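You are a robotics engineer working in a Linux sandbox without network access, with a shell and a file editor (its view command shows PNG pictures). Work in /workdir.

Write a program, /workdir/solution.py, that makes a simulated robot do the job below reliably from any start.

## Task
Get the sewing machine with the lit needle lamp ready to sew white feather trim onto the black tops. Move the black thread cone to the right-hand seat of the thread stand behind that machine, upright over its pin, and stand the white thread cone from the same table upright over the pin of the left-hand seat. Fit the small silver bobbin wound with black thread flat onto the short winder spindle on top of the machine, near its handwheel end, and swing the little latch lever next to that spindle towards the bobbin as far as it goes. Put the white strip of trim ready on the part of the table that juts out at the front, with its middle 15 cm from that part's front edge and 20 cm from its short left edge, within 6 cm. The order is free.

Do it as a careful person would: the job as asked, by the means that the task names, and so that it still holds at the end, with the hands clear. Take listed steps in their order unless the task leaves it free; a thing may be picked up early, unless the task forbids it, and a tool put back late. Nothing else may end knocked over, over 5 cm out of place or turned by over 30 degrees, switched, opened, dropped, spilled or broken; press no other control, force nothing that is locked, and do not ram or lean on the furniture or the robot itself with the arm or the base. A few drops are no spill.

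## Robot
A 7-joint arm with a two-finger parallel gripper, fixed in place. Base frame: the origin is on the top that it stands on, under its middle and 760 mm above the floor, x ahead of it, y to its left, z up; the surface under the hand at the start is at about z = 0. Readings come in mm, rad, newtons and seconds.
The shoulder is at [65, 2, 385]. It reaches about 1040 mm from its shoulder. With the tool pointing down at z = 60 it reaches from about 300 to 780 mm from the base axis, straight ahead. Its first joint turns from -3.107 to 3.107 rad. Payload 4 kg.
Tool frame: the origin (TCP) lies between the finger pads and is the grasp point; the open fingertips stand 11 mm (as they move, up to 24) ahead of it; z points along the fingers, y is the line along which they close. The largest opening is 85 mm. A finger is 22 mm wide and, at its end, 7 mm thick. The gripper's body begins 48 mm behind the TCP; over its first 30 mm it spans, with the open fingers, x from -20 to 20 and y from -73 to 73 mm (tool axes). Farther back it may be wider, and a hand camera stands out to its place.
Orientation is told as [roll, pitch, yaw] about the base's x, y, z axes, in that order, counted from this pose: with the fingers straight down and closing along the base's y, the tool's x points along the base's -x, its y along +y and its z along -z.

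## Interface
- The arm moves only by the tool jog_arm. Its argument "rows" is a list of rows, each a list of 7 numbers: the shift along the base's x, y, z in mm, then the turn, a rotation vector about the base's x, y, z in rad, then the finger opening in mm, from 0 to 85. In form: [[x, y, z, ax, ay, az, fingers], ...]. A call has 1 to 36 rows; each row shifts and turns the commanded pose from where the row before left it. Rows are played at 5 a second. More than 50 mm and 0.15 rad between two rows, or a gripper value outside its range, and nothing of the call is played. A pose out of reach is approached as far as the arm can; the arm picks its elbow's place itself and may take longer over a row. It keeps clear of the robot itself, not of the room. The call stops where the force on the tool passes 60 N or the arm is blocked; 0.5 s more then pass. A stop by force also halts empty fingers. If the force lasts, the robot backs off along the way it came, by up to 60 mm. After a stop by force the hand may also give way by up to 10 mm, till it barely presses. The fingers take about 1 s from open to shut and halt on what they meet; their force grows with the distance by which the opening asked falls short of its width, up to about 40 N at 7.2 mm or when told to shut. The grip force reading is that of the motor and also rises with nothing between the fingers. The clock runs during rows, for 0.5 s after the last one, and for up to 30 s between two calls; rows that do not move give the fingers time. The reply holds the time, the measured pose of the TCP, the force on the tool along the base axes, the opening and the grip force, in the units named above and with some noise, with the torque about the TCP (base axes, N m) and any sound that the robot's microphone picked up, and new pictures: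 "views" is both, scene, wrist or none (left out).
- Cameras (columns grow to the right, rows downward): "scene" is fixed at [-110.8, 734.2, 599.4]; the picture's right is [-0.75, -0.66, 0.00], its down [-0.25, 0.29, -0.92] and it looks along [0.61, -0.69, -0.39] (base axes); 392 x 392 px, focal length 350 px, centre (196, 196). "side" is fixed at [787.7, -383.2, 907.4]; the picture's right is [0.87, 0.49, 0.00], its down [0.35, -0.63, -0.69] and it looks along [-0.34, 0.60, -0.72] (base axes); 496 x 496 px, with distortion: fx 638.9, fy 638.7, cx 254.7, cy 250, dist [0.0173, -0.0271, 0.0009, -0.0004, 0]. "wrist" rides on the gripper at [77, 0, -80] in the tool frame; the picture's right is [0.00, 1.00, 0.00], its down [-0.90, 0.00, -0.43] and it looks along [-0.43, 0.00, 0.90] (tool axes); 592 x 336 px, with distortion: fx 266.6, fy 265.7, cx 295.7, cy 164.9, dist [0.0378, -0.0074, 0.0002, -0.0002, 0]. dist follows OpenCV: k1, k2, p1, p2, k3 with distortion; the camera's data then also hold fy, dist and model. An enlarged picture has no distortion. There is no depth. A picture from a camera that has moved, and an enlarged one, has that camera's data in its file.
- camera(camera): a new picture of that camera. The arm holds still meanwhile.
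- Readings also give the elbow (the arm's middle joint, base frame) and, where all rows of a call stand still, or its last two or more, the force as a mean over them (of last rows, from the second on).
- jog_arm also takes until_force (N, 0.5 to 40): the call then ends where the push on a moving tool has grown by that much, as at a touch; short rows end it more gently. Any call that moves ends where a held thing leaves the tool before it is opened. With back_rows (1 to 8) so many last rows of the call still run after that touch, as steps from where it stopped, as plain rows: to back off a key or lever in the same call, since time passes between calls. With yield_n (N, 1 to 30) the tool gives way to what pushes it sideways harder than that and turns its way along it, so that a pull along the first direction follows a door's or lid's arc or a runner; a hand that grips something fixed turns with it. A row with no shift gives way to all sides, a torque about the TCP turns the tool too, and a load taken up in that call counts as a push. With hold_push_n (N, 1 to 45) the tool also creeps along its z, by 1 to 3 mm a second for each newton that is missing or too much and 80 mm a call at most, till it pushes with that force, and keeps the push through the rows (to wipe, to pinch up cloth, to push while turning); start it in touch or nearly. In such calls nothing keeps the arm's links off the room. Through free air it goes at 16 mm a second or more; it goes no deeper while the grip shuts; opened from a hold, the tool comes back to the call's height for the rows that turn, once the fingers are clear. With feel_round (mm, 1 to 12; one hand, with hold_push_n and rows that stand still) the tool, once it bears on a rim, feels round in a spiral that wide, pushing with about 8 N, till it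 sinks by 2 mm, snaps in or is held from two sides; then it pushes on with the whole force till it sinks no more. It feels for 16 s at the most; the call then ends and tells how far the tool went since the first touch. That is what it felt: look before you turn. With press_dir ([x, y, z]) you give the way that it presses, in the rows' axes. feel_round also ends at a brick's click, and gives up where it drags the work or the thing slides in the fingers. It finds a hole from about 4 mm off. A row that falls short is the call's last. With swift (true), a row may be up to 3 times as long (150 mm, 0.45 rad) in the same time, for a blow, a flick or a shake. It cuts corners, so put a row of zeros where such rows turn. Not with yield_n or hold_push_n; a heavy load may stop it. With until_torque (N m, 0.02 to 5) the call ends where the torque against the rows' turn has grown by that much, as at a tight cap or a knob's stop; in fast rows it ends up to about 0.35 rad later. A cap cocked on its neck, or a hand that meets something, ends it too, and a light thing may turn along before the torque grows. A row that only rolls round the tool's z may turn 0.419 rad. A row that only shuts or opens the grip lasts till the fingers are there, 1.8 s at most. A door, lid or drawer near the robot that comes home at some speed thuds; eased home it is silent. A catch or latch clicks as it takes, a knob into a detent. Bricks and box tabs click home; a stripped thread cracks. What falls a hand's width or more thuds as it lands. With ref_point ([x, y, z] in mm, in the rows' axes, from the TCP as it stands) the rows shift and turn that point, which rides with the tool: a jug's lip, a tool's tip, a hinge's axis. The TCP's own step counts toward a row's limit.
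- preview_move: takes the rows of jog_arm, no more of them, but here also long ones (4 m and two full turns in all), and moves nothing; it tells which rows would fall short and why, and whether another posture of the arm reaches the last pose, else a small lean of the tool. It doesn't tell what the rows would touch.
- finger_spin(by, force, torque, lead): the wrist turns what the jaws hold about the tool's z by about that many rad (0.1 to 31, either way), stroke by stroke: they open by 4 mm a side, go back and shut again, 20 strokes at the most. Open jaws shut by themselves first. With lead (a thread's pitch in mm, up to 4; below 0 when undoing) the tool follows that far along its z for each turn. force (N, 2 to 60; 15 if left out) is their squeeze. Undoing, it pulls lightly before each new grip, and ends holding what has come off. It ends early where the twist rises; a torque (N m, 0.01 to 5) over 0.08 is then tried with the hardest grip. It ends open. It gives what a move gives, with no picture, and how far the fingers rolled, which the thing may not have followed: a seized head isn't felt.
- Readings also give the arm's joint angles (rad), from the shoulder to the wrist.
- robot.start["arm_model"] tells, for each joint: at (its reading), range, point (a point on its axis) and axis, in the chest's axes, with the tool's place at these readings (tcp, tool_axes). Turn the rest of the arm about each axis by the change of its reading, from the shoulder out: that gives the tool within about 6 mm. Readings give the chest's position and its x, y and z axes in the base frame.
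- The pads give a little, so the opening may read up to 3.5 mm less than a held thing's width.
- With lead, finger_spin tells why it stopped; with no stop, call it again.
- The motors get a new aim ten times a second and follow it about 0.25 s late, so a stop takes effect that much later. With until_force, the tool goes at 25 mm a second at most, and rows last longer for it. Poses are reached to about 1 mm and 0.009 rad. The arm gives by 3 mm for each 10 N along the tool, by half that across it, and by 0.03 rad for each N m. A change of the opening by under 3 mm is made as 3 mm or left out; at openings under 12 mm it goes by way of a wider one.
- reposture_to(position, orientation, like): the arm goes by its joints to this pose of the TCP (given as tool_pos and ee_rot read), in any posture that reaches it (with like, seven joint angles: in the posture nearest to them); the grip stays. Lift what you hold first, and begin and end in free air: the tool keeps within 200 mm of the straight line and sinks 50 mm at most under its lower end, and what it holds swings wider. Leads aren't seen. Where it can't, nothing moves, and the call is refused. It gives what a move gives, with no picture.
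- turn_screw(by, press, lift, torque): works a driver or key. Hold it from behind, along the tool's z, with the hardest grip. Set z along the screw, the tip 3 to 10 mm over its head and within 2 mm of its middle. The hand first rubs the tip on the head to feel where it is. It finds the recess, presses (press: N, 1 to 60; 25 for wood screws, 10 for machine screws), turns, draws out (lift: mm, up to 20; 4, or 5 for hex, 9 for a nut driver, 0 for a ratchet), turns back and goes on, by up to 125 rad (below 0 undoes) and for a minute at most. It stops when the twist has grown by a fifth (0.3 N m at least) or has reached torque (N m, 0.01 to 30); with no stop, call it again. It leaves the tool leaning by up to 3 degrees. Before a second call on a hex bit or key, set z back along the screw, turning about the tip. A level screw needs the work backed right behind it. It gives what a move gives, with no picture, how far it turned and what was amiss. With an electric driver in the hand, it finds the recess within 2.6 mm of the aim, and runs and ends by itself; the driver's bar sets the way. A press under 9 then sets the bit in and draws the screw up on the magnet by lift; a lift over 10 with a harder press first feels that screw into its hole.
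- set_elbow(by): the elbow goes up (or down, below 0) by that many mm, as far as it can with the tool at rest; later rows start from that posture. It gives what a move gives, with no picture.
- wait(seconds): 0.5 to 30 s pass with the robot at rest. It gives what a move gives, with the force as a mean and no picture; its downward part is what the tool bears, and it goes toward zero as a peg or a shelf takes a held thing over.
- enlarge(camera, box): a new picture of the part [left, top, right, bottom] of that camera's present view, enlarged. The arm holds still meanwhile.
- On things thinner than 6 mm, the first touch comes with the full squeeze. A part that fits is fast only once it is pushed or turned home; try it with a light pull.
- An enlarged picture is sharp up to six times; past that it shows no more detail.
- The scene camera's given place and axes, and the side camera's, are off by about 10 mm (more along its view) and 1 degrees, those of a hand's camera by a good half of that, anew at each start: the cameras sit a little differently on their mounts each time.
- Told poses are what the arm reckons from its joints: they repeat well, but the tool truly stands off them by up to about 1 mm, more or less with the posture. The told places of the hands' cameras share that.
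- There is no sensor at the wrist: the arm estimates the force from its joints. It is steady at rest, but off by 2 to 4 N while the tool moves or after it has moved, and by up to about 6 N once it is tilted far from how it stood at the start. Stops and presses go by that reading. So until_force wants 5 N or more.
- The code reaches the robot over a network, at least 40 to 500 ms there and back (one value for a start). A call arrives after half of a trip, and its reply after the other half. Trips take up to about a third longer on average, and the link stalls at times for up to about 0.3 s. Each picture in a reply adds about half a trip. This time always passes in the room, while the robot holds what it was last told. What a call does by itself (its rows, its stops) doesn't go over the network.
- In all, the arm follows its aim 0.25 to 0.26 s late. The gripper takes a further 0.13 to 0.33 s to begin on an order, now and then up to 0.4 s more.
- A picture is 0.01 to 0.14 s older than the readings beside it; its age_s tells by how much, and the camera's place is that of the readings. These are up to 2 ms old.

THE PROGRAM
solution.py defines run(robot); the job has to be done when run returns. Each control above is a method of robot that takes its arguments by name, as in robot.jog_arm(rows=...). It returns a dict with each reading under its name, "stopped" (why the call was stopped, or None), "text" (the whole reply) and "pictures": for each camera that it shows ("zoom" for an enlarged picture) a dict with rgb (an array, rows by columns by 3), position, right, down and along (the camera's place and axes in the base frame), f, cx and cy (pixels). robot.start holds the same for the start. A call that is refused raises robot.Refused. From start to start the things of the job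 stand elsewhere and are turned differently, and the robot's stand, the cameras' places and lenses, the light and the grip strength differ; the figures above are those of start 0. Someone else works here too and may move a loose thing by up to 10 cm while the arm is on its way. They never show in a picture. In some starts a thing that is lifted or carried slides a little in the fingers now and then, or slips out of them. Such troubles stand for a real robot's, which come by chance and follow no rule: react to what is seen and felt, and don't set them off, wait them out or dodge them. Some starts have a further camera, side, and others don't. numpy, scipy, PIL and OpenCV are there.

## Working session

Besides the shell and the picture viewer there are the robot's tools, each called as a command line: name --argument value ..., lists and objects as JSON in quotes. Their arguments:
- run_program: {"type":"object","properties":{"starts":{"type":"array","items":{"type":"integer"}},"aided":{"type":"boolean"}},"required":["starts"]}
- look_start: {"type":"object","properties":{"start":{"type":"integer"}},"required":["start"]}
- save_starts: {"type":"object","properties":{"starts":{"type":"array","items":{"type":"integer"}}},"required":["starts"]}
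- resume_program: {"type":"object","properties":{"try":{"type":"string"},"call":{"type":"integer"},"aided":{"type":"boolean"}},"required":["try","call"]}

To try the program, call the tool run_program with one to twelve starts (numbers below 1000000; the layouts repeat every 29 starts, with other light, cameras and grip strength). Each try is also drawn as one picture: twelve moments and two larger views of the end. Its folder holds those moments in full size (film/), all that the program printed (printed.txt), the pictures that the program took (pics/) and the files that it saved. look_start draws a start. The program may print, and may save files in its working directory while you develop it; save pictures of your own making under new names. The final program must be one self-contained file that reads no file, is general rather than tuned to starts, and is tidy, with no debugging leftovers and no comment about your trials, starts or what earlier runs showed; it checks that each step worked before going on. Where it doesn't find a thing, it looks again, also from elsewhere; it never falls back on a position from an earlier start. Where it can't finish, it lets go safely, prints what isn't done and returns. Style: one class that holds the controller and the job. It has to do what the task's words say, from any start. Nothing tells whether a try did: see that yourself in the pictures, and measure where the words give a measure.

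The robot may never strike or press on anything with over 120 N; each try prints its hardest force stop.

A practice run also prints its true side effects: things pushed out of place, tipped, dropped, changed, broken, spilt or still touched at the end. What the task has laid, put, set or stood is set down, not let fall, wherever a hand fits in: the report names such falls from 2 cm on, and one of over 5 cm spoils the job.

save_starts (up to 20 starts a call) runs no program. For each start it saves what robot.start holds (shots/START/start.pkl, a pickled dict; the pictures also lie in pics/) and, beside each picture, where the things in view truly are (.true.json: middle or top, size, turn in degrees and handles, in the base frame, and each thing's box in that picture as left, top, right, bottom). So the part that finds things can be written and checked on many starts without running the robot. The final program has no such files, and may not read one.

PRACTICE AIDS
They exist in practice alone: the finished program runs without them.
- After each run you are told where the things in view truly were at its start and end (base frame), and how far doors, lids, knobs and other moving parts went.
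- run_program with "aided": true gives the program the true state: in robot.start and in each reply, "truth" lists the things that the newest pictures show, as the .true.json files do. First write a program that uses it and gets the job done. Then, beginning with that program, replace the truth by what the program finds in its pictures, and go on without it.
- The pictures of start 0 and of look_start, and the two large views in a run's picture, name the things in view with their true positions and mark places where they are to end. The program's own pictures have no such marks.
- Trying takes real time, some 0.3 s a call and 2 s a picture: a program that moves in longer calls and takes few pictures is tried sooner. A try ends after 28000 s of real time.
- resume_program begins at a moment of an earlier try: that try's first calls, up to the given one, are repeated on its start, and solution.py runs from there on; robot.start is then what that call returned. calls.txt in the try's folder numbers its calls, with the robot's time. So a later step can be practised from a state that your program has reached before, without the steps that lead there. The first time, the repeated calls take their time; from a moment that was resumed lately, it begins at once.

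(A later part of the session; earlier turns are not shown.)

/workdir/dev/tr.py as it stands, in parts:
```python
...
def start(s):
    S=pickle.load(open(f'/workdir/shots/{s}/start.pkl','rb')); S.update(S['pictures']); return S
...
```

View /workdir/dev/m_scene_0.png

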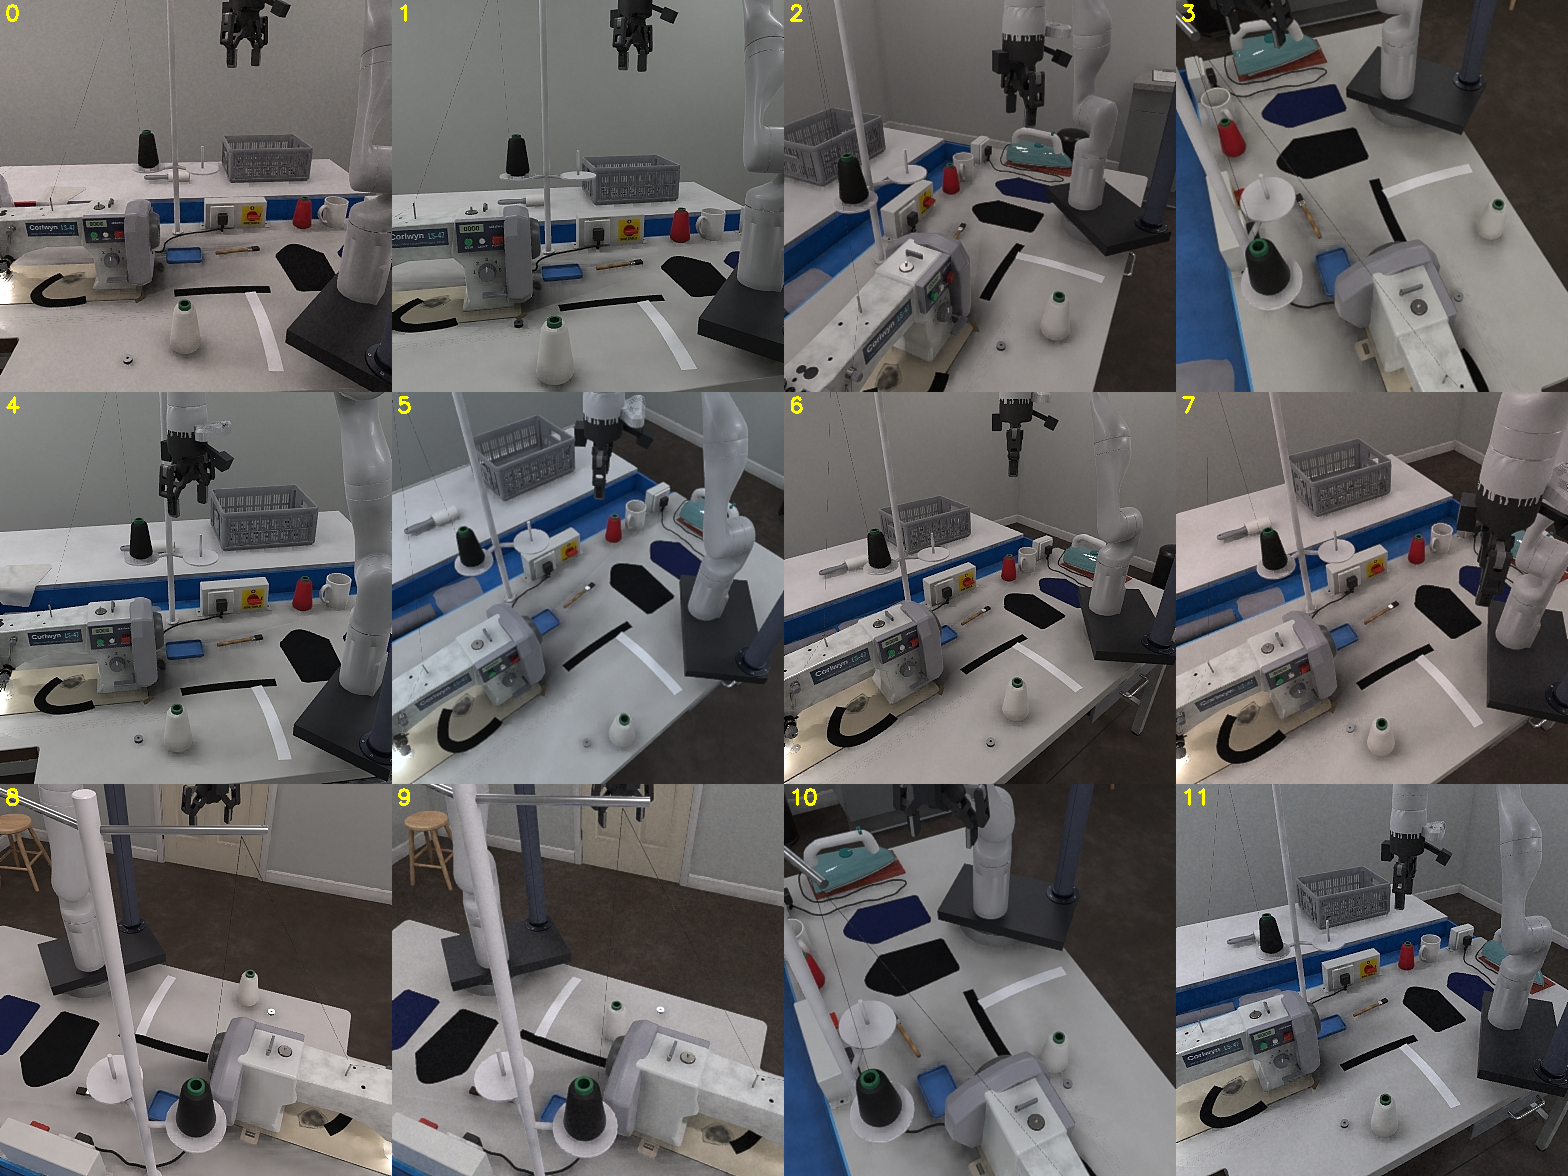

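View /workdir/dev/m_wrist_0.png

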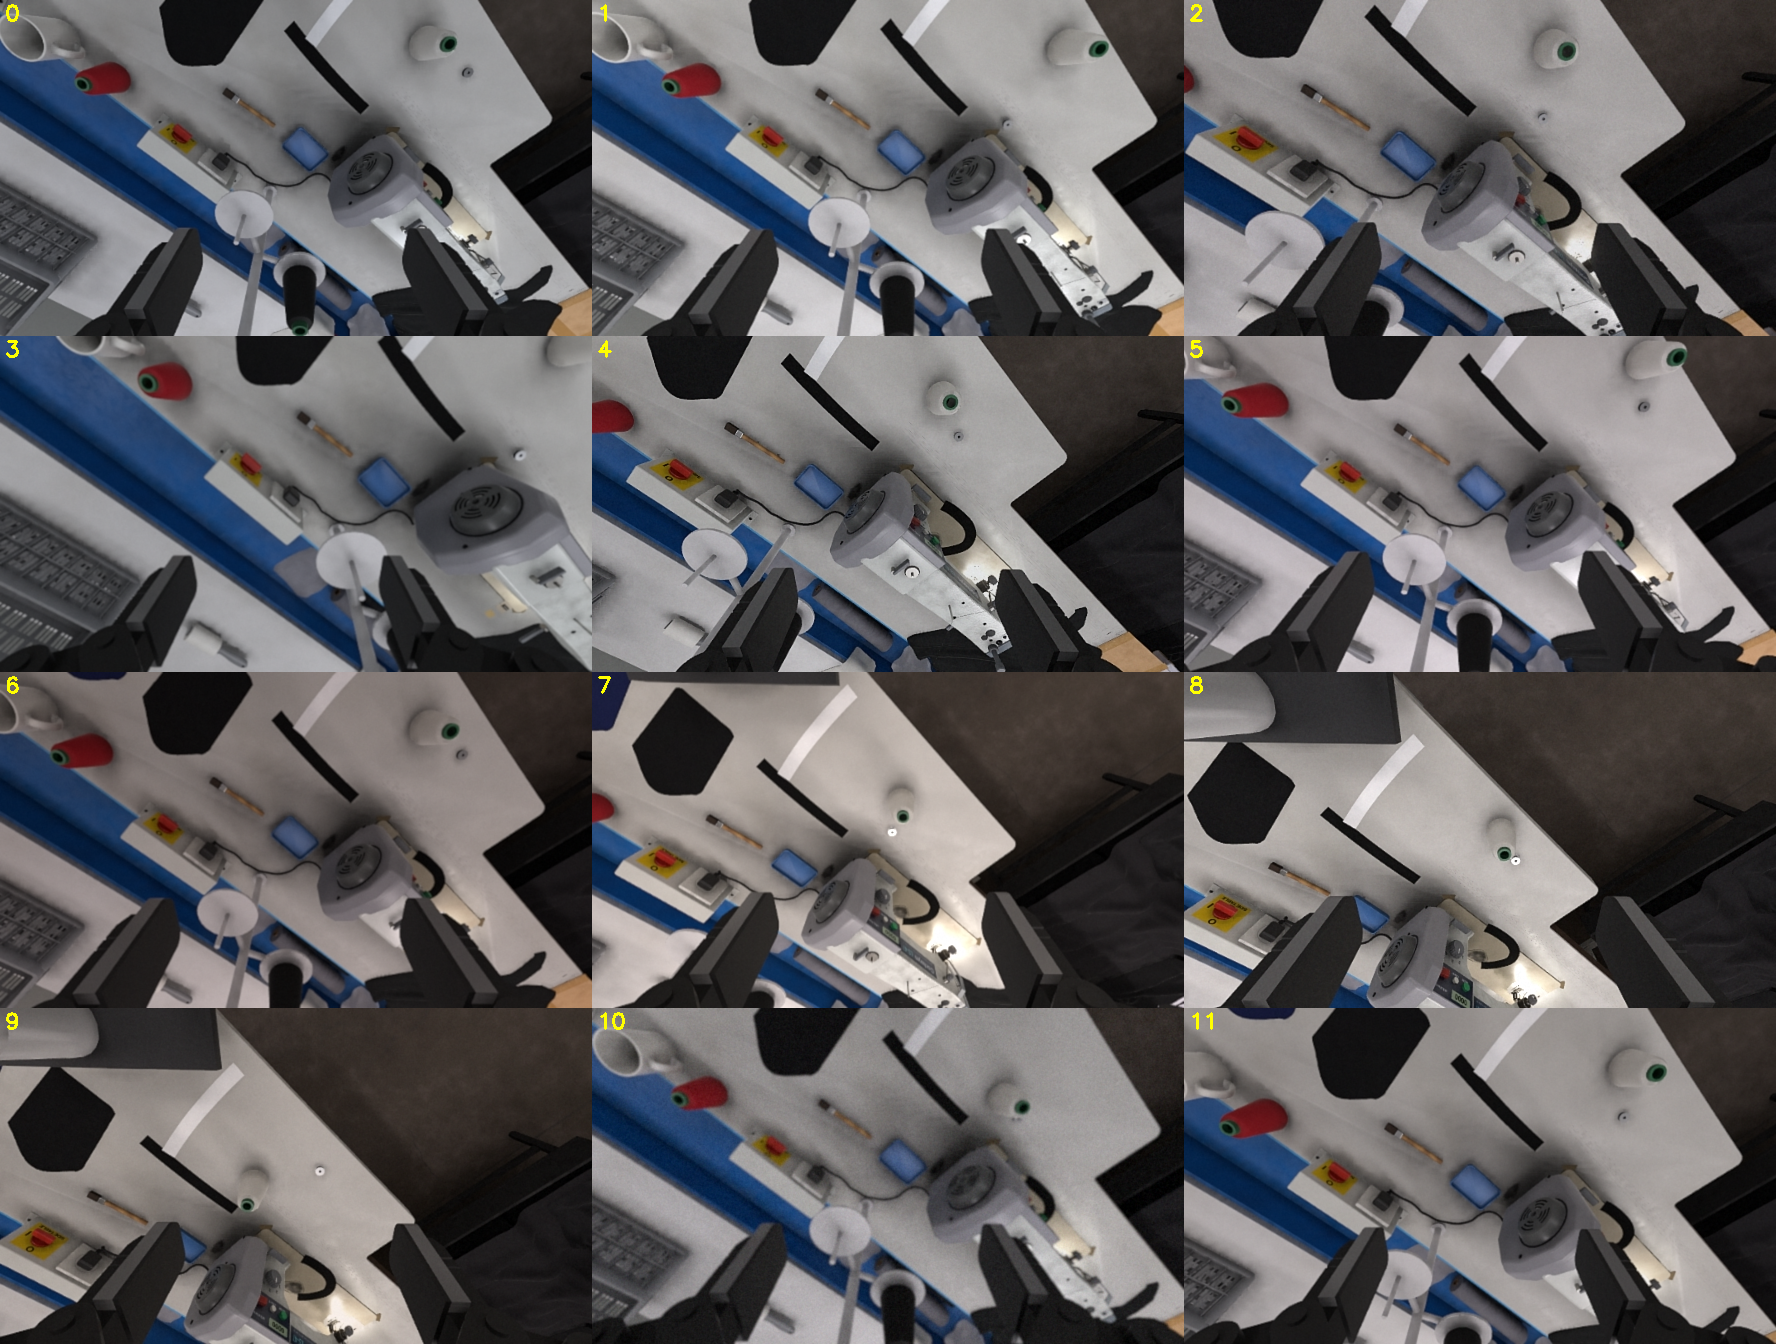

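View /workdir/dev/m_side_0.png

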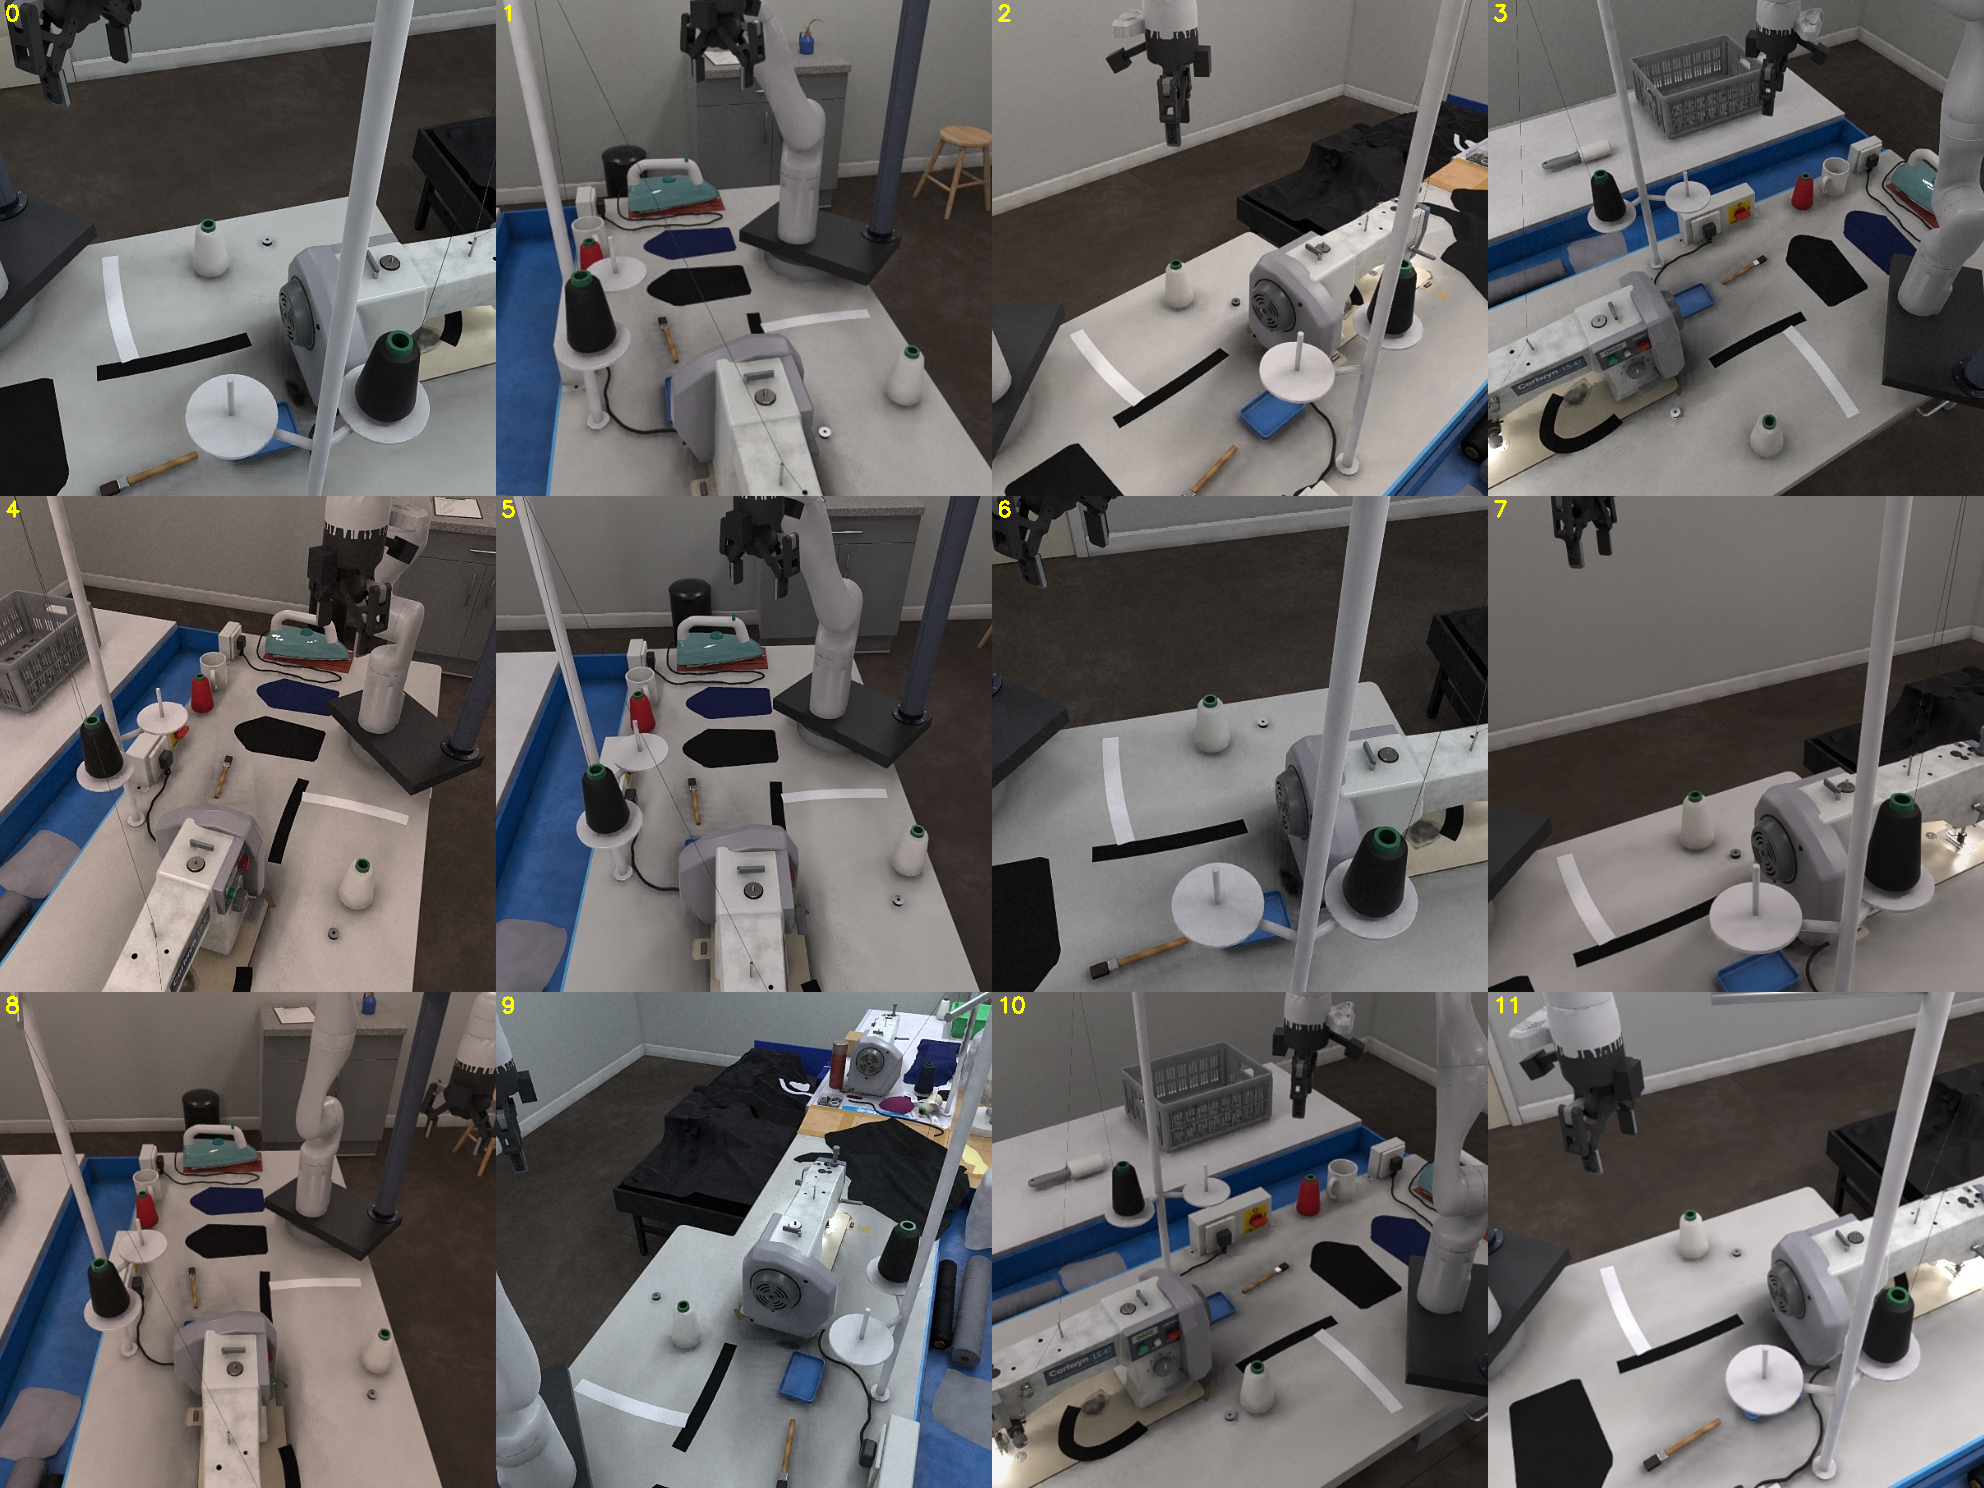

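```bash
cd /workdir; cat > dev/base.py <<'E'
import numpy as np, cv2, pickle, time
from scipy.spatial.transform import Rotation as Rot
DOWN=np.diag([-1.,1,-1])
def rz(a): return Rot.from_euler('z',a,degrees=True).as_matrix()
def ry(a): return Rot.from_euler('y',a,degrees=True).as_matrix()
def rx(a): return Rot.from_euler('x',a,degrees=True).as_matrix()
def ori(yaw,pitch=0,roll=0): return rz(yaw)@ry(-pitch)@rx(roll)@DOWN   # pitch>0: fingers point outward
class B:
    def __init__(s,robot):
        s.r=robot; s.upd(robot.start); s.g=robot.start['gripper_width']; s.g=min(85,s.g); s.log=[]
    def upd(s,o):
        s.o=o
        if 'tool_pos' in o:
            s.p=np.array(o['tool_pos'],float); s.R=Rot.from_euler('xyz',o['ee_rot']).as_matrix()@DOWN
        return o
    def show(s,tag=''):
        o=s.o
        print(tag,'t',o.get('clock'),'p',o.get('tool_pos'),'rot',o.get('ee_rot'),'F',o.get('ft_force'),'T',o.get('wrist_torque'),'w',o.get('gripper_width'),'gf',o.get('grasp_force'),'stop',o.get('stopped'),'q',o.get('joint angles'),'el',o.get('elbow'))
    def go(s,p,R=None,g=None,step=40,**k):
        if g is not None: s.g=g
        R=s.R if R is None else R
        d=np.array(p,float)-s.p; w=Rot.from_matrix(R@s.R.T).as_rotvec()
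        n=int(max(1,np.ceil(np.linalg.norm(d)/step),np.ceil(np.linalg.norm(w)/0.13)))
        rows=[[*map(float,d/n),*map(float,w/n),float(s.g)]]*n
        while rows:
            s.upd(s.r.jog_arm(rows=rows[:36],**k)); rows=rows[36:]
            if s.o['stopped']: break
        return s.o
    def grip(s,g):
        s.g=g; return s.upd(s.r.jog_arm(rows=[[0,0,0,0,0,0,g]]*2))
    def pic(s,tag,cam='wrist',box=None):
        o=s.r.camera(camera=cam) if box is None else s.r.enlarge(camera=cam,box=[int(b) for b in box])
        p=list(o['pictures'].values())[0]
        s.log.append(dict(tag=tag,cam=cam,box=box,pic=p,p=s.p,R=s.R,truth=o.get('truth'),w=s.o.get('gripper_width')))
        cv2.imwrite(f'x_{len(s.log)-1:02d}_{tag}.png',p['rgb'][...,::-1])
        return p
    def save(s): pickle.dump(s.log,open('log.pkl','wb'))
def proj(p,X):
    d=np.array(X,float)-p['position']; z=d@p['along']
    return np.array([p['cx']+p['f']*(d@p['right'])/z,p['cy']+p['f']*(d@p['down'])/z])
E
cat > dev/e1.py <<'E'
def run(robot):
    b=B(robot); b.show('start'); print(robot.start.get('truth'))
    b.go([350,100,520],ori(0,60)); b.show(); b.pic('pole')
    print(b.o['text']); print(b.o.keys())
    b.go([450,-150,560],ori(20,75)); b.show(); b.pic('pole')
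    b.go([500,250,560],ori(-40,75)); b.show(); b.pic('pole')
    b.go([520,100,500],ori(0,20)); b.show(); p=b.pic('stand')
    for X,h in (([725,32,320],70),([583,-67,290],60)):
        u=proj(p,X); z=b.pic('zoom',box=[u[0]-h,u[1]-h,u[0]+h,u[1]+h]); print({k:(v.shape if k=='rgb' else v) for k,v in z.items()})
    b.go([600,240,330],ori(0)); b.show(); p=b.pic('winder')
    u=proj(p,[640,260,230]); h=50; z=b.pic('zoom',box=[u[0]-h,u[1]-h,u[0]+h,u[1]+h])
    b.go([647,272,290],ori(-45)); b.show(); p=b.pic('winder')
    u=proj(p,[640,260,230]); h=70; z=b.pic('zoom',box=[u[0]-h,u[1]-h,u[0]+h,u[1]+h])
    b.go([647,272,290],ori(45)); b.show(); p=b.pic('winder')
    u=proj(p,[640,260,230]); h=70; z=b.pic('zoom',box=[u[0]-h,u[1]-h,u[0]+h,u[1]+h])
    b.go([647,272,400],ori(45))
    b.go([400,300,450],ori(45,-20)); b.show(); p=b.pic('table')
    b.go([371,415,250],ori(45)); b.show(); p=b.pic('table')
    b.go([371,415,60],ori(45)); b.show(); p=b.pic('bob')
    u=proj(p,[371,415,5]); h=35; z=b.pic('zoom',box=[u[0]-h,u[1]-h,u[0]+h,u[1]+h])
    b.go([371,415,250],ori(45))
    b.go([310,304,170],ori(45)); b.show(); p=b.pic('white')
    u=proj(p,[310,304,70]); h=90; z=b.pic('zoom',box=[u[0]-h,u[1]-h,u[0]+h,u[1]+h])
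    b.go([280,180,200],ori(45)); b.show(); p=b.pic('trim')
    b.grip(0); b.pic('closed')
    b.save()
E
cat dev/base.py dev/e1.py > solution.py
```

```text
(no output)
```

run_program --starts '[0]' --aided true

```text
start 0: the program ran to its end; ended at 43 s after 35 calls; force stops 0; side effects: none; picture: runs/004_start0/film.png
truly, at the start (base frame, mm): thread cone middle [725.0, 32.0, 318.0], turned -135.0 degrees; thread stand second seat top [583.0, -67.0, 260.0], turned -135.0 degrees; thread cone middle [310.0, 304.0, 58.0], turned 16.0 degrees; thread stand first seat top [725.0, 32.0, 260.0], turned -135.0 degrees; bobbin middle [371.0, 415.0, 5.0], turned -125.0 degrees; winder spindle top [647.0, 272.0, 226.0], turned -135.0 degrees; bobbin winder latch middle [629.0, 248.0, 233.0], turned to 0.0 degrees (shut 0.0, open 26.0); feather trim middle [212.0, 141.0, 1.0], its own corners [[114.0, 222.0, 1.0], [296.0, 46.0, 2.0], [315.0, 70.0, 1.0], [137.0, 241.0, 1.0]], 100% lying open; sewing table front strip top [134.0, 120.0, 0.0], turned -135.0 degrees
truly, at the end (base frame, mm): thread cone middle [725.0, 32.0, 318.0], turned -135.0 degrees; thread stand second seat top [583.0, -67.0, 260.0], turned -135.0 degrees; thread cone middle [310.0, 304.0, 58.0], turned 16.0 degrees; thread stand first seat top [725.0, 32.0, 260.0], turned -135.0 degrees; bobbin middle [371.0, 415.0, 5.0], turned -125.0 degrees; winder spindle top [647.0, 272.0, 226.0], turned -135.0 degrees; bobbin winder latch middle [629.0, 248.0, 233.0], turned to 0.0 degrees (shut 0.0, open 26.0); feather trim middle [212.0, 141.0, 1.0], its own corners [[114.0, 222.0, 1.0], [296.0, 46.0, 2.0], [315.0, 70.0, 1.0], [137.0, 241.0, 1.0]], 100% lying open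; sewing table front strip top [134.0, 120.0, 0.0], turned -135.0 degrees; feather trim middle [366.0, 100.0, 1.0], its own corners [[445.0, 204.0, 1.0], [262.0, 22.0, 1.0], [282.0, -1.0, 1.0], [467.0, 185.0, 1.0]], 100% lying open; handwheel middle [547.0, 172.0, 150.0], turned to 0.0 degrees (shut 0.0, open 360.0); power switch middle [561.0, 277.0, 176.0], turned to 14.0 degrees (shut -14.0, open 14.0); reverse lever middle [552.0, 297.0, 56.0], turned to -0.0 degrees (shut 0.0, open 24.0); stitch length dial middle [582.0, 295.0, 98.0], turned to 0.0 degrees (shut -90.0, open 90.0); sew button middle [606.0, 321.0, 176.0], slid to -0.0 (shut 0.0, open 3.0); bobbin tray middle [559.0, 50.0, 7.0], turned -135.0 degrees
truly, parts that move: bobbin winder latch turns from 0 (shut) to 26 (open) degrees: 0 at the start, 0 to 0 on the way, 0 at the end; handwheel turns from 0 (shut) to 360 (open) degrees: 0 at the start, 0 to 0 on the way, 0 at the end; power switch turns from -14 (shut) to 14 (open) degrees: 14 at the start, 14 to 14 on the way, 14 at the end; winder spindle turns from 0 (shut) to 360 (open) degrees: 0 at the start, 0 to 0 on the way, 0 at the end; sew button slides from 0 (shut) to 3 (open) mm: -0 at the start, -0 to -0 on the way, -0 at the end; needle lamp button slides from 0 (shut) to 3 (open) mm: -0 at the start, -0 to -0 on the way, -0 at the end; stitch length dial turns from -90 (shut) to 90 (open) degrees: 0 at the start, 0 to 0 on the way, 0 at the end; reverse lever turns from 0 (shut) to 24 (open) degrees: -0 at the start, -0 to -0 on the way, -0 at the end
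1.1 p [500.7, 249.1, 560.2] rot [0.012, -1.312, -0.703] F [1.1, 1.3, -0.1] T [-0.05, 0.22, -0.12] w 85.1 gf 0.1 stop None q [1.422, 0.506, 0.473, 1.484, 1.079, 1.515, 1.21] el [96.1, 203.0, 752.0]
 t 14.2 p [519.7, 99.1, 499.6] rot [-0.005, -0.345, -0.004] F [0.8, 0.2, 0.7] T [-0.02, 0.18, 0.1] w 85.1 gf 0.0 stop None q [0.511, 0.127, 0.278, 1.484, 0.058, 1.203, 2.885] el [110.9, 21.9, 801.9]
{'position': array([420.9,  99.2, 549.7]), 'right': array([ 0.0036,  1.    , -0.0044]), 'down': array([7.038e-01, 6.000e-04, 7.104e-01]), 'along': array([ 0.7103, -0.0057, -0.7038]), 'f': 638.2, 'cx': 406.7, 'cy': 83.7, 'age_s': 0.017, 'rgb': (335, 592, 3)}
{'position': array([420.8,  99.3, 549.7]), 'right': array([ 0.0037,  1.    , -0.0046]), 'down': array([7.038e-01, 7.000e-04, 7.104e-01]), 'along': array([ 0.7104, -0.0059, -0.7038]), 'f': 749.2, 'cx': 703.9, 'cy': 345.4, 'age_s': 0.017, 'rgb': (335, 592, 3)}
 t 16.6 p [600.0, 241.4, 329.5] rot [0.0, -0.002, 0.0] F [0.4, 0.2, 0.7] T [-0.1, 0.09, -0.07] w 85.1 gf 0.1 stop None q [0.494, 0.733, 0.166, 1.026, -0.112, 1.388, 2.791] el [310.9, 128.9, 697.2]
 t 19.0 p [647.3, 271.1, 290.5] rot [-0.002, -0.001, -0.786] F [0.7, 0.2, 0.4] T [-0.18, 0.14, 0.13] w 85.1 gf 0.1 stop None q [0.545, 0.927, 0.33, 0.785, -0.262, 1.461, 2.044] el [351.8, 170.1, 635.9]
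 t 24.0 p [647.2, 273.7, 290.6] rot [0.0, 0.0, 0.787] F [0.0, 1.7, 0.8] T [-0.32, 0.04, 0.01] w 85.1 gf 0.0 stop None q [0.122, 1.213, -1.442, 0.742, 1.234, 1.751, 3.058] el [450.0, 37.1, 537.9]
 t 29.3 p [400.4, 299.5, 449.4] rot [0.004, 0.351, 0.785] F [0.0, 1.2, 0.5] T [-0.26, -0.04, 0.2] w 85.1 gf 0.0 stop None q [0.382, 0.764, -0.934, 0.881, 0.487, 2.047, 2.831] el [330.1, 100.2, 691.9]
 t 32.1 p [371.2, 414.4, 251.0] rot [-0.003, 0.0, 0.785] F [0.3, 1.0, -0.3] T [-0.2, 0.09, 0.02] w 85.1 gf 0.1 stop None q [0.45, 0.815, -0.887, 1.459, 0.66, 1.182, 2.491] el [336.1, 125.0, 677.1]
 t 34.0 p [371.7, 415.8, 59.8] rot [-0.003, 0.0, 0.785] F [1.6, -0.5, 1.5] T [-0.06, 0.25, 0.07] w 85.1 gf 0.0 stop None q [0.539, 1.093, -0.686, 1.573, 0.89, 0.815, 2.325] el [382.1, 184.8, 582.1]
 t 38.3 p [310.2, 304.9, 169.5] rot [0.006, 0.0, 0.785] F [-0.6, 1.8, 1.5] T [-0.35, -0.07, 0.02] w 85.1 gf 0.0 stop None q [0.318, 0.738, -0.836, 1.984, 0.784, 0.777, 2.306] el [328.0, 80.1, 699.0]
 t 40.1 p [279.7, 179.9, 199.8] rot [0.004, 0.0, 0.785] F [0.1, 0.7, 1.0] T [-0.23, 0.01, 0.06] w 85.1 gf 0.1 stop None q [-0.061, 0.524, -0.988, 2.295, 0.726, 0.674, 2.463] el [265.2, -21.0, 752.0]
```

```bash
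cd /workdir; ls runs/004_start0 runs/004_start0/*/; head -c 5000 runs/004_start0/printed.txt; cat runs/004_start0/calls.txt | head -20
```

```text
runs/004_start0:
calls.txt
film
film.png
log.pkl
pics
printed.txt
solution.py
x_00_pole.png
x_01_pole.png
x_02_pole.png
x_03_stand.png
x_04_zoom.png
x_05_zoom.png
x_06_winder.png
x_07_zoom.png
x_08_winder.png
x_09_zoom.png
x_10_winder.png
x_11_zoom.png
x_12_table.png
x_13_table.png
x_14_bob.png
x_15_zoom.png
x_16_white.png
x_17_zoom.png
x_18_trim.png
x_19_closed.png

runs/004_start0/film/:
00_0s.png
01_5s.png
02_5s.png
03_11s.png
04_17s.png
05_24s.png
06_24s.png
07_29s.png
08_36s.png
09_43s.png
10_43s.png
11_43s.png

runs/004_start0/pics/:
000_scene.json
000_scene.png
000_side.json
000_side.png
000_wrist.json
000_wrist.png
002_wrist.json
002_wrist.png
005_wrist.json
005_wrist.png
008_wrist.json
008_wrist.png
010_wrist.json
010_wrist.png
011_zoom.json
011_zoom.png
012_zoom.json
012_zoom.png
015_wrist.json
015_wrist.png
016_zoom.json
016_zoom.png
018_wrist.json
018_wrist.png
019_zoom.json
019_zoom.png
022_wrist.json
022_wrist.png
023_zoom.json
023_zoom.png
027_wrist.json
027_wrist.png
029_wrist.json
029_wrist.png
031_wrist.json
031_wrist.png
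032_zoom.json
032_zoom.png
036_wrist.json
036_wrist.png
037_zoom.json
037_zoom.png
039_wrist.json
039_wrist.png
042_wrist.json
042_wrist.png
start t 0.0 p [375.0, 30.3, 576.9] rot [0.0, -0.002, 0.0] F [0.0, 0.0, 0.0] T [0.0, 0.0, 0.0] w 85.1 gf 0.1 stop None q [2.046, -0.449, 1.232, 1.307, 0.459, 1.953, 2.478] el [149.9, -152.8, 766.0]
[{'name': 'thread cone', 'centre': [725.0, 32.0, 318.0], 'size': [68.0, 68.0, 115.0], 'yaw': -135.0, 'tilt': 0, 'foot_top_z': [260.0, 375.0]}, {'name': 'thread stand second seat', 'top': [583.0, -67.0, 260.0], 'size': [90.0, 90.0], 'yaw': -135.0}, {'name': 'thread cone', 'centre': [310.0, 304.0, 58.0], 'size': [68.0, 68.0, 115.0], 'yaw': 16.0, 'tilt': 0, 'foot_top_z': [0.0, 115.0]}, {'name': 'thread stand first seat', 'top': [725.0, 32.0, 260.0], 'size': [90.0, 90.0], 'yaw': -135.0}, {'name': 'bobbin', 'centre': [371.0, 415.0, 5.0], 'size': [21.0, 21.0, 9.0], 'yaw': -125.0, 'tilt': 0, 'foot_top_z': [0.0, 9.0]}, {'name': 'winder spindle', 'top': [647.0, 272.0, 226.0], 'size': [24.0, 24.0], 'yaw': -135.0}, {'name': 'bobbin winder latch', 'centre': [629.0, 248.0, 233.0], 'handles': [[617.0, 260.0, 235.0]], 'moves': 'turns', 'axis': [0.0, 0.0, -1.0], 'pivot': [638.0, 236.0, 230.0], 'now': 0.0, 'shut_open': [0.0, 26.0]}, {'name': 'feather trim', 'centre': [212.0, 141.0, 1.0], 'corners': [[296.0, 46.0, 2.0], [315.0, 70.0, 1.0], [137.0, 241.0, 1.0], [114.0, 222.0, 1.0]], 'top_z': 2.0, 'own_corners': [[114.0, 222.0, 1.0], [296.0, 46.0, 2.0], [315.0, 70.0, 1.0], [137.0, 241.0, 1.0]], 'lies_open': 1.0}, {'name': 'sewing table front strip', 'top': [134.0, 120.0, 0.0], 'size': [1200.0, 250.0], 'yaw': -135.0}]
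 t 2.4 p [349.8, 99.8, 520.1] rot [-0.002, -1.049, 0.0] F [0.4, 0.7, 0.6] T [-0.03, 0.22, -0.03] w 85.1 gf 0.0 stop None q [1.435, -0.501, 0.038, 2.327, 1.108, 1.306, 1.428] el [37.9, -201.1, 753.8]
clock: 2.4
tool_pos: [349.8, 99.8, 520.1]
ee_rot: [-0.002, -1.049, 0.0]
ft_force: [0.4, 0.7, 0.6]
wrist_torque: [-0.03, 0.22, -0.03]
gripper_width: 85.1
grasp_force: 0.0
joint angles: [1.435, -0.501, 0.038, 2.327, 1.108, 1.306, 1.428]
elbow: [37.9, -201.1, 753.8]
joints allow a turn about the tool's z of: [6.109, -1.745]
chest position: [-0.1, -0.1, 384.8]
chest axes: [[1.0, 0.0, 0.0], [0.0, 1.0, 0.0], [0.0, 0.0, 1.0]]
dict_keys(['stopped', 'text', 'clock', 'tool_pos', 'ee_rot', 'ft_force', 'wrist_torque', 'gripper_width', 'grasp_force', 'joint angles', 'elbow', "joints allow a turn about the tool's z of", 'chest position', 'chest axes', 'truth', 'pictures'])
 t 5.4 p [449.8, -149.4, 561.1] rot [-0.007, -1.306, 0.355] F [0.9, -0.3, 1.1] T [-0.03, 0.3, 0.09] w 85.1 gf 0.1 stop None q [1.812, -1.609, 0.176, 2.108, 1.442, 1.606, 2.665] el [164.9, -407.0, 370.0]
 t 11.1 p [500.7, 249.1, 560.2] rot [0.012, -1.312, -0.703] F [1.1, 1.3, -0.1] T [-0.05, 0.22, -0.12] w 85.1 gf 0.1 stop None q [1.422, 0.506, 0.473, 1.484, 1.079, 1.515, 1.21] el [96.1, 203.0, 752.0]
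 t 14.2 p [519.7, 99.1, 499.6] rot [-0.005, -0.345, -0.004] F [0.8, 0.2, 0.7] T [-0.02, 0.18, 0.1] w 85.1 gf 0.0 stop None q [0.511, 0.127, 0.278, 1.484, 0.058, 1.203, 2.885] el [110.9, 21.9, 801.9]
{'position': array([420.9,  99.2, 549.7]), 'right': array([ 0.0036,  1.    , -0.0044]), 'down': array([7.038e-01, 6.000e-04, 7.104e-01]), 'along': array([ 0.7103, -0.0057, -0.7038]), 'f': 638.2, 'cx': 406.7, 'cy': 83.7, 'age_s': 0.017, 'rgb': (335, 592, 3)}
{'position': array([420.8,  99.3, 549.7]), 'right': array([ 0.0037,  1.    , -0.0046]), 'down': array([7.038e-01, 7.000e-04, 7.104e-01]), 'along': array([ 0.7104, -0.0059, -0.7038]), 'f': 749.2, 'cx': 703.9, 'cy': 345.4, 'age_s': 0.017, 'rgb': (335, 592, 3)}
 t 16.6 p [600.0, 241.4, 329.5] rot [0.0, -0.002, 0.0] F [0.4, 0.2, 0.7] T [-0.1, 0.09, -0.07] w 85.1 gf 0.1 stop None q [0.494, 0.733, 0.166, 1.026, -0.112, 1.388, 2.791] el [310.9, 128.9, 697.2]
 t 19.0 p [647.3, 271.1, 290.5] rot [-0.002, -0.001, -0.786] F [0.7, 0.2, 0.4] T [-0.18, 0.14, 0.13] w 85.1 gf 0.1 stop None q [0.545, 0.927, 0.33, 0.785, -0.262, 1.461, 2.044] el [351.8, 170.1, 635.9]
 t 24.0 p [647.2, 273.7, 290.6] rot [0.0, 0.0, 0.787] F [0.0, 1.7, 0.8] T [-0.32, 0.04, 0.01] w 85.1 gf 0.0 stop None q [0.122, 1.213, -1.442, 0.742, 1.234, 1.751, 3.058] el [450.0, 37.1, 537.9]
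 t 29.3 p [400.4, 299.5, 449.4] rot [0.004, 0.351, 0.785] F [0.0, 1.2, 0.5] T [-0.26, -0.04, 0.2] w 85.1 gf 0.0 stop None q [0.382, 0.764, -0.934, 0.881, 0.487, 2.047, 2.831] el [330.1, 100.2, 691.9]
 t 32.1 p [371.2, 414.4, 251.0] rot [-0.003, 0.0, 0.785] F [0.3, 1.0, -0.3] T [-0.2, 0.09, 0.02] w 85.1 gf 0.1 stop None q [0.45, 0.815, -0.887, 1.459, 0.66, 1.182, 2.491] el [336.1, 125.0, 677.1]
 t 34.0 p [371.7, 415.8, 59.8] rot [-0.003, 0.0, 0.785] F [1.6, -0.5, 1.5] T [-0.06, 0.25, 0.07] w 85.1 gf 0.0 stop None q [0.539, 1.093, -0.686, 1.573, 0.89, 0.815, 2.325] el [382.1, 184.8, 582.1]
 t 38.3 p [310.2, 304.9, 169.5] rot [0.006, 0.0, 0.785] F [-0.6, 1.8, 1.5] T [-0.35, -0.07, 0.02] w 85.1 gf 0.0 stop None q [0.318, 0.738, -0.836, 1.984, 0.784, 0.777, 2.306] el [328.0, 80.1, 699.0]
 t 40.1 p [279.7, 179.9, 199.8] rot [0.004, 0.0, 0.785] F [0.1, 0.7, 1.0] T [-0.23, 0.01, 0.06] w 85.1 gf 0.11 2.4 s jog_arm
2 2.5 s camera
3 5.4 s jog_arm
4 5.6 s camera
5 11.1 s jog_arm
6 11.2 s camera
7 14.2 s jog_arm
8 14.3 s camera
9 14.5 s enlarge
10 14.7 s enlarge
11 16.6 s jog_arm
12 16.7 s camera
13 16.9 s enlarge
14 19.0 s jog_arm
15 19.1 s camera
16 19.3 s enlarge
17 24.0 s jog_arm
18 24.1 s camera
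19 24.3 s enlarge
20 26.5 s jog_arm
```

View /workdir/runs/004_start0/film.png

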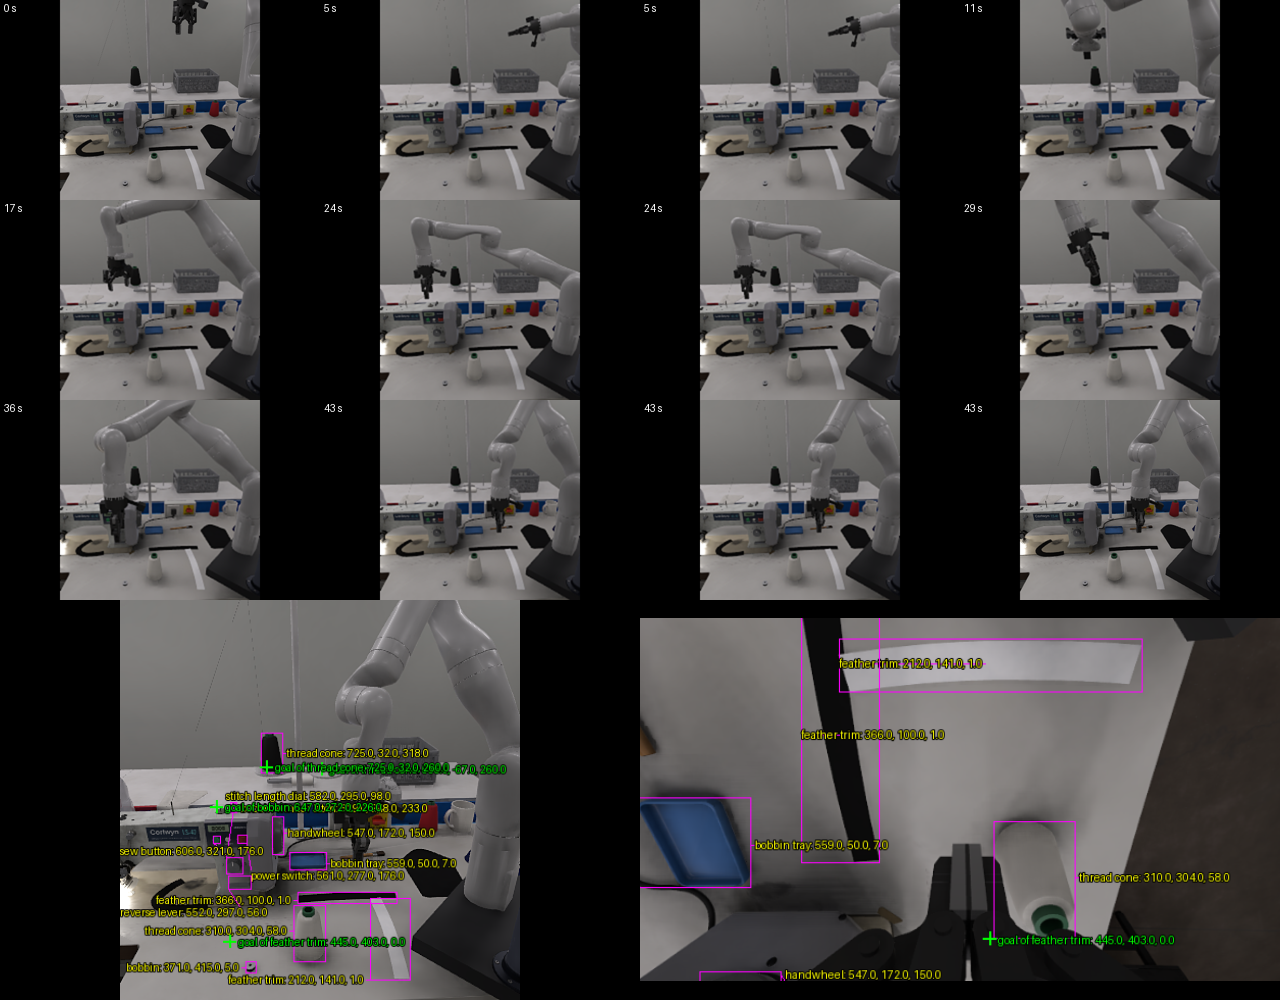

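```bash
cd /workdir; cat > dev/mm.py <<'E'
import sys,cv2,numpy as np
out=sys.argv[1]; cols=int(sys.argv[2]); fs=sys.argv[3:]
ims=[cv2.imread(f) for f in fs]
h=max(i.shape[0] for i in ims); w=max(i.shape[1] for i in ims)
rows=(len(ims)+cols-1)//cols
M=np.zeros((rows*h,cols*w,3),np.uint8)
for k,i in enumerate(ims):
    i=i.copy(); cv2.putText(i,fs[k].split('/')[-1][:-4],(4,14),0,0.5,(0,255,255),1)
    M[k//cols*h:k//cols*h+i.shape[0],k%cols*w:k%cols*w+i.shape[1]]=i
if M.shape[1]>2000: M=cv2.resize(M,None,fx=2000/M.shape[1],fy=2000/M.shape[1],interpolation=cv2.INTER_AREA)
cv2.imwrite(out,M)
E
R=runs/004_start0; python3 dev/mm.py dev/a.png 3 $R/x_0[0-9]*.png $R/x_1[01]*.png;  python3 dev/mm.py dev/b.png 3 $R/x_1[2-9]*.png
```

```text
(no output)
```

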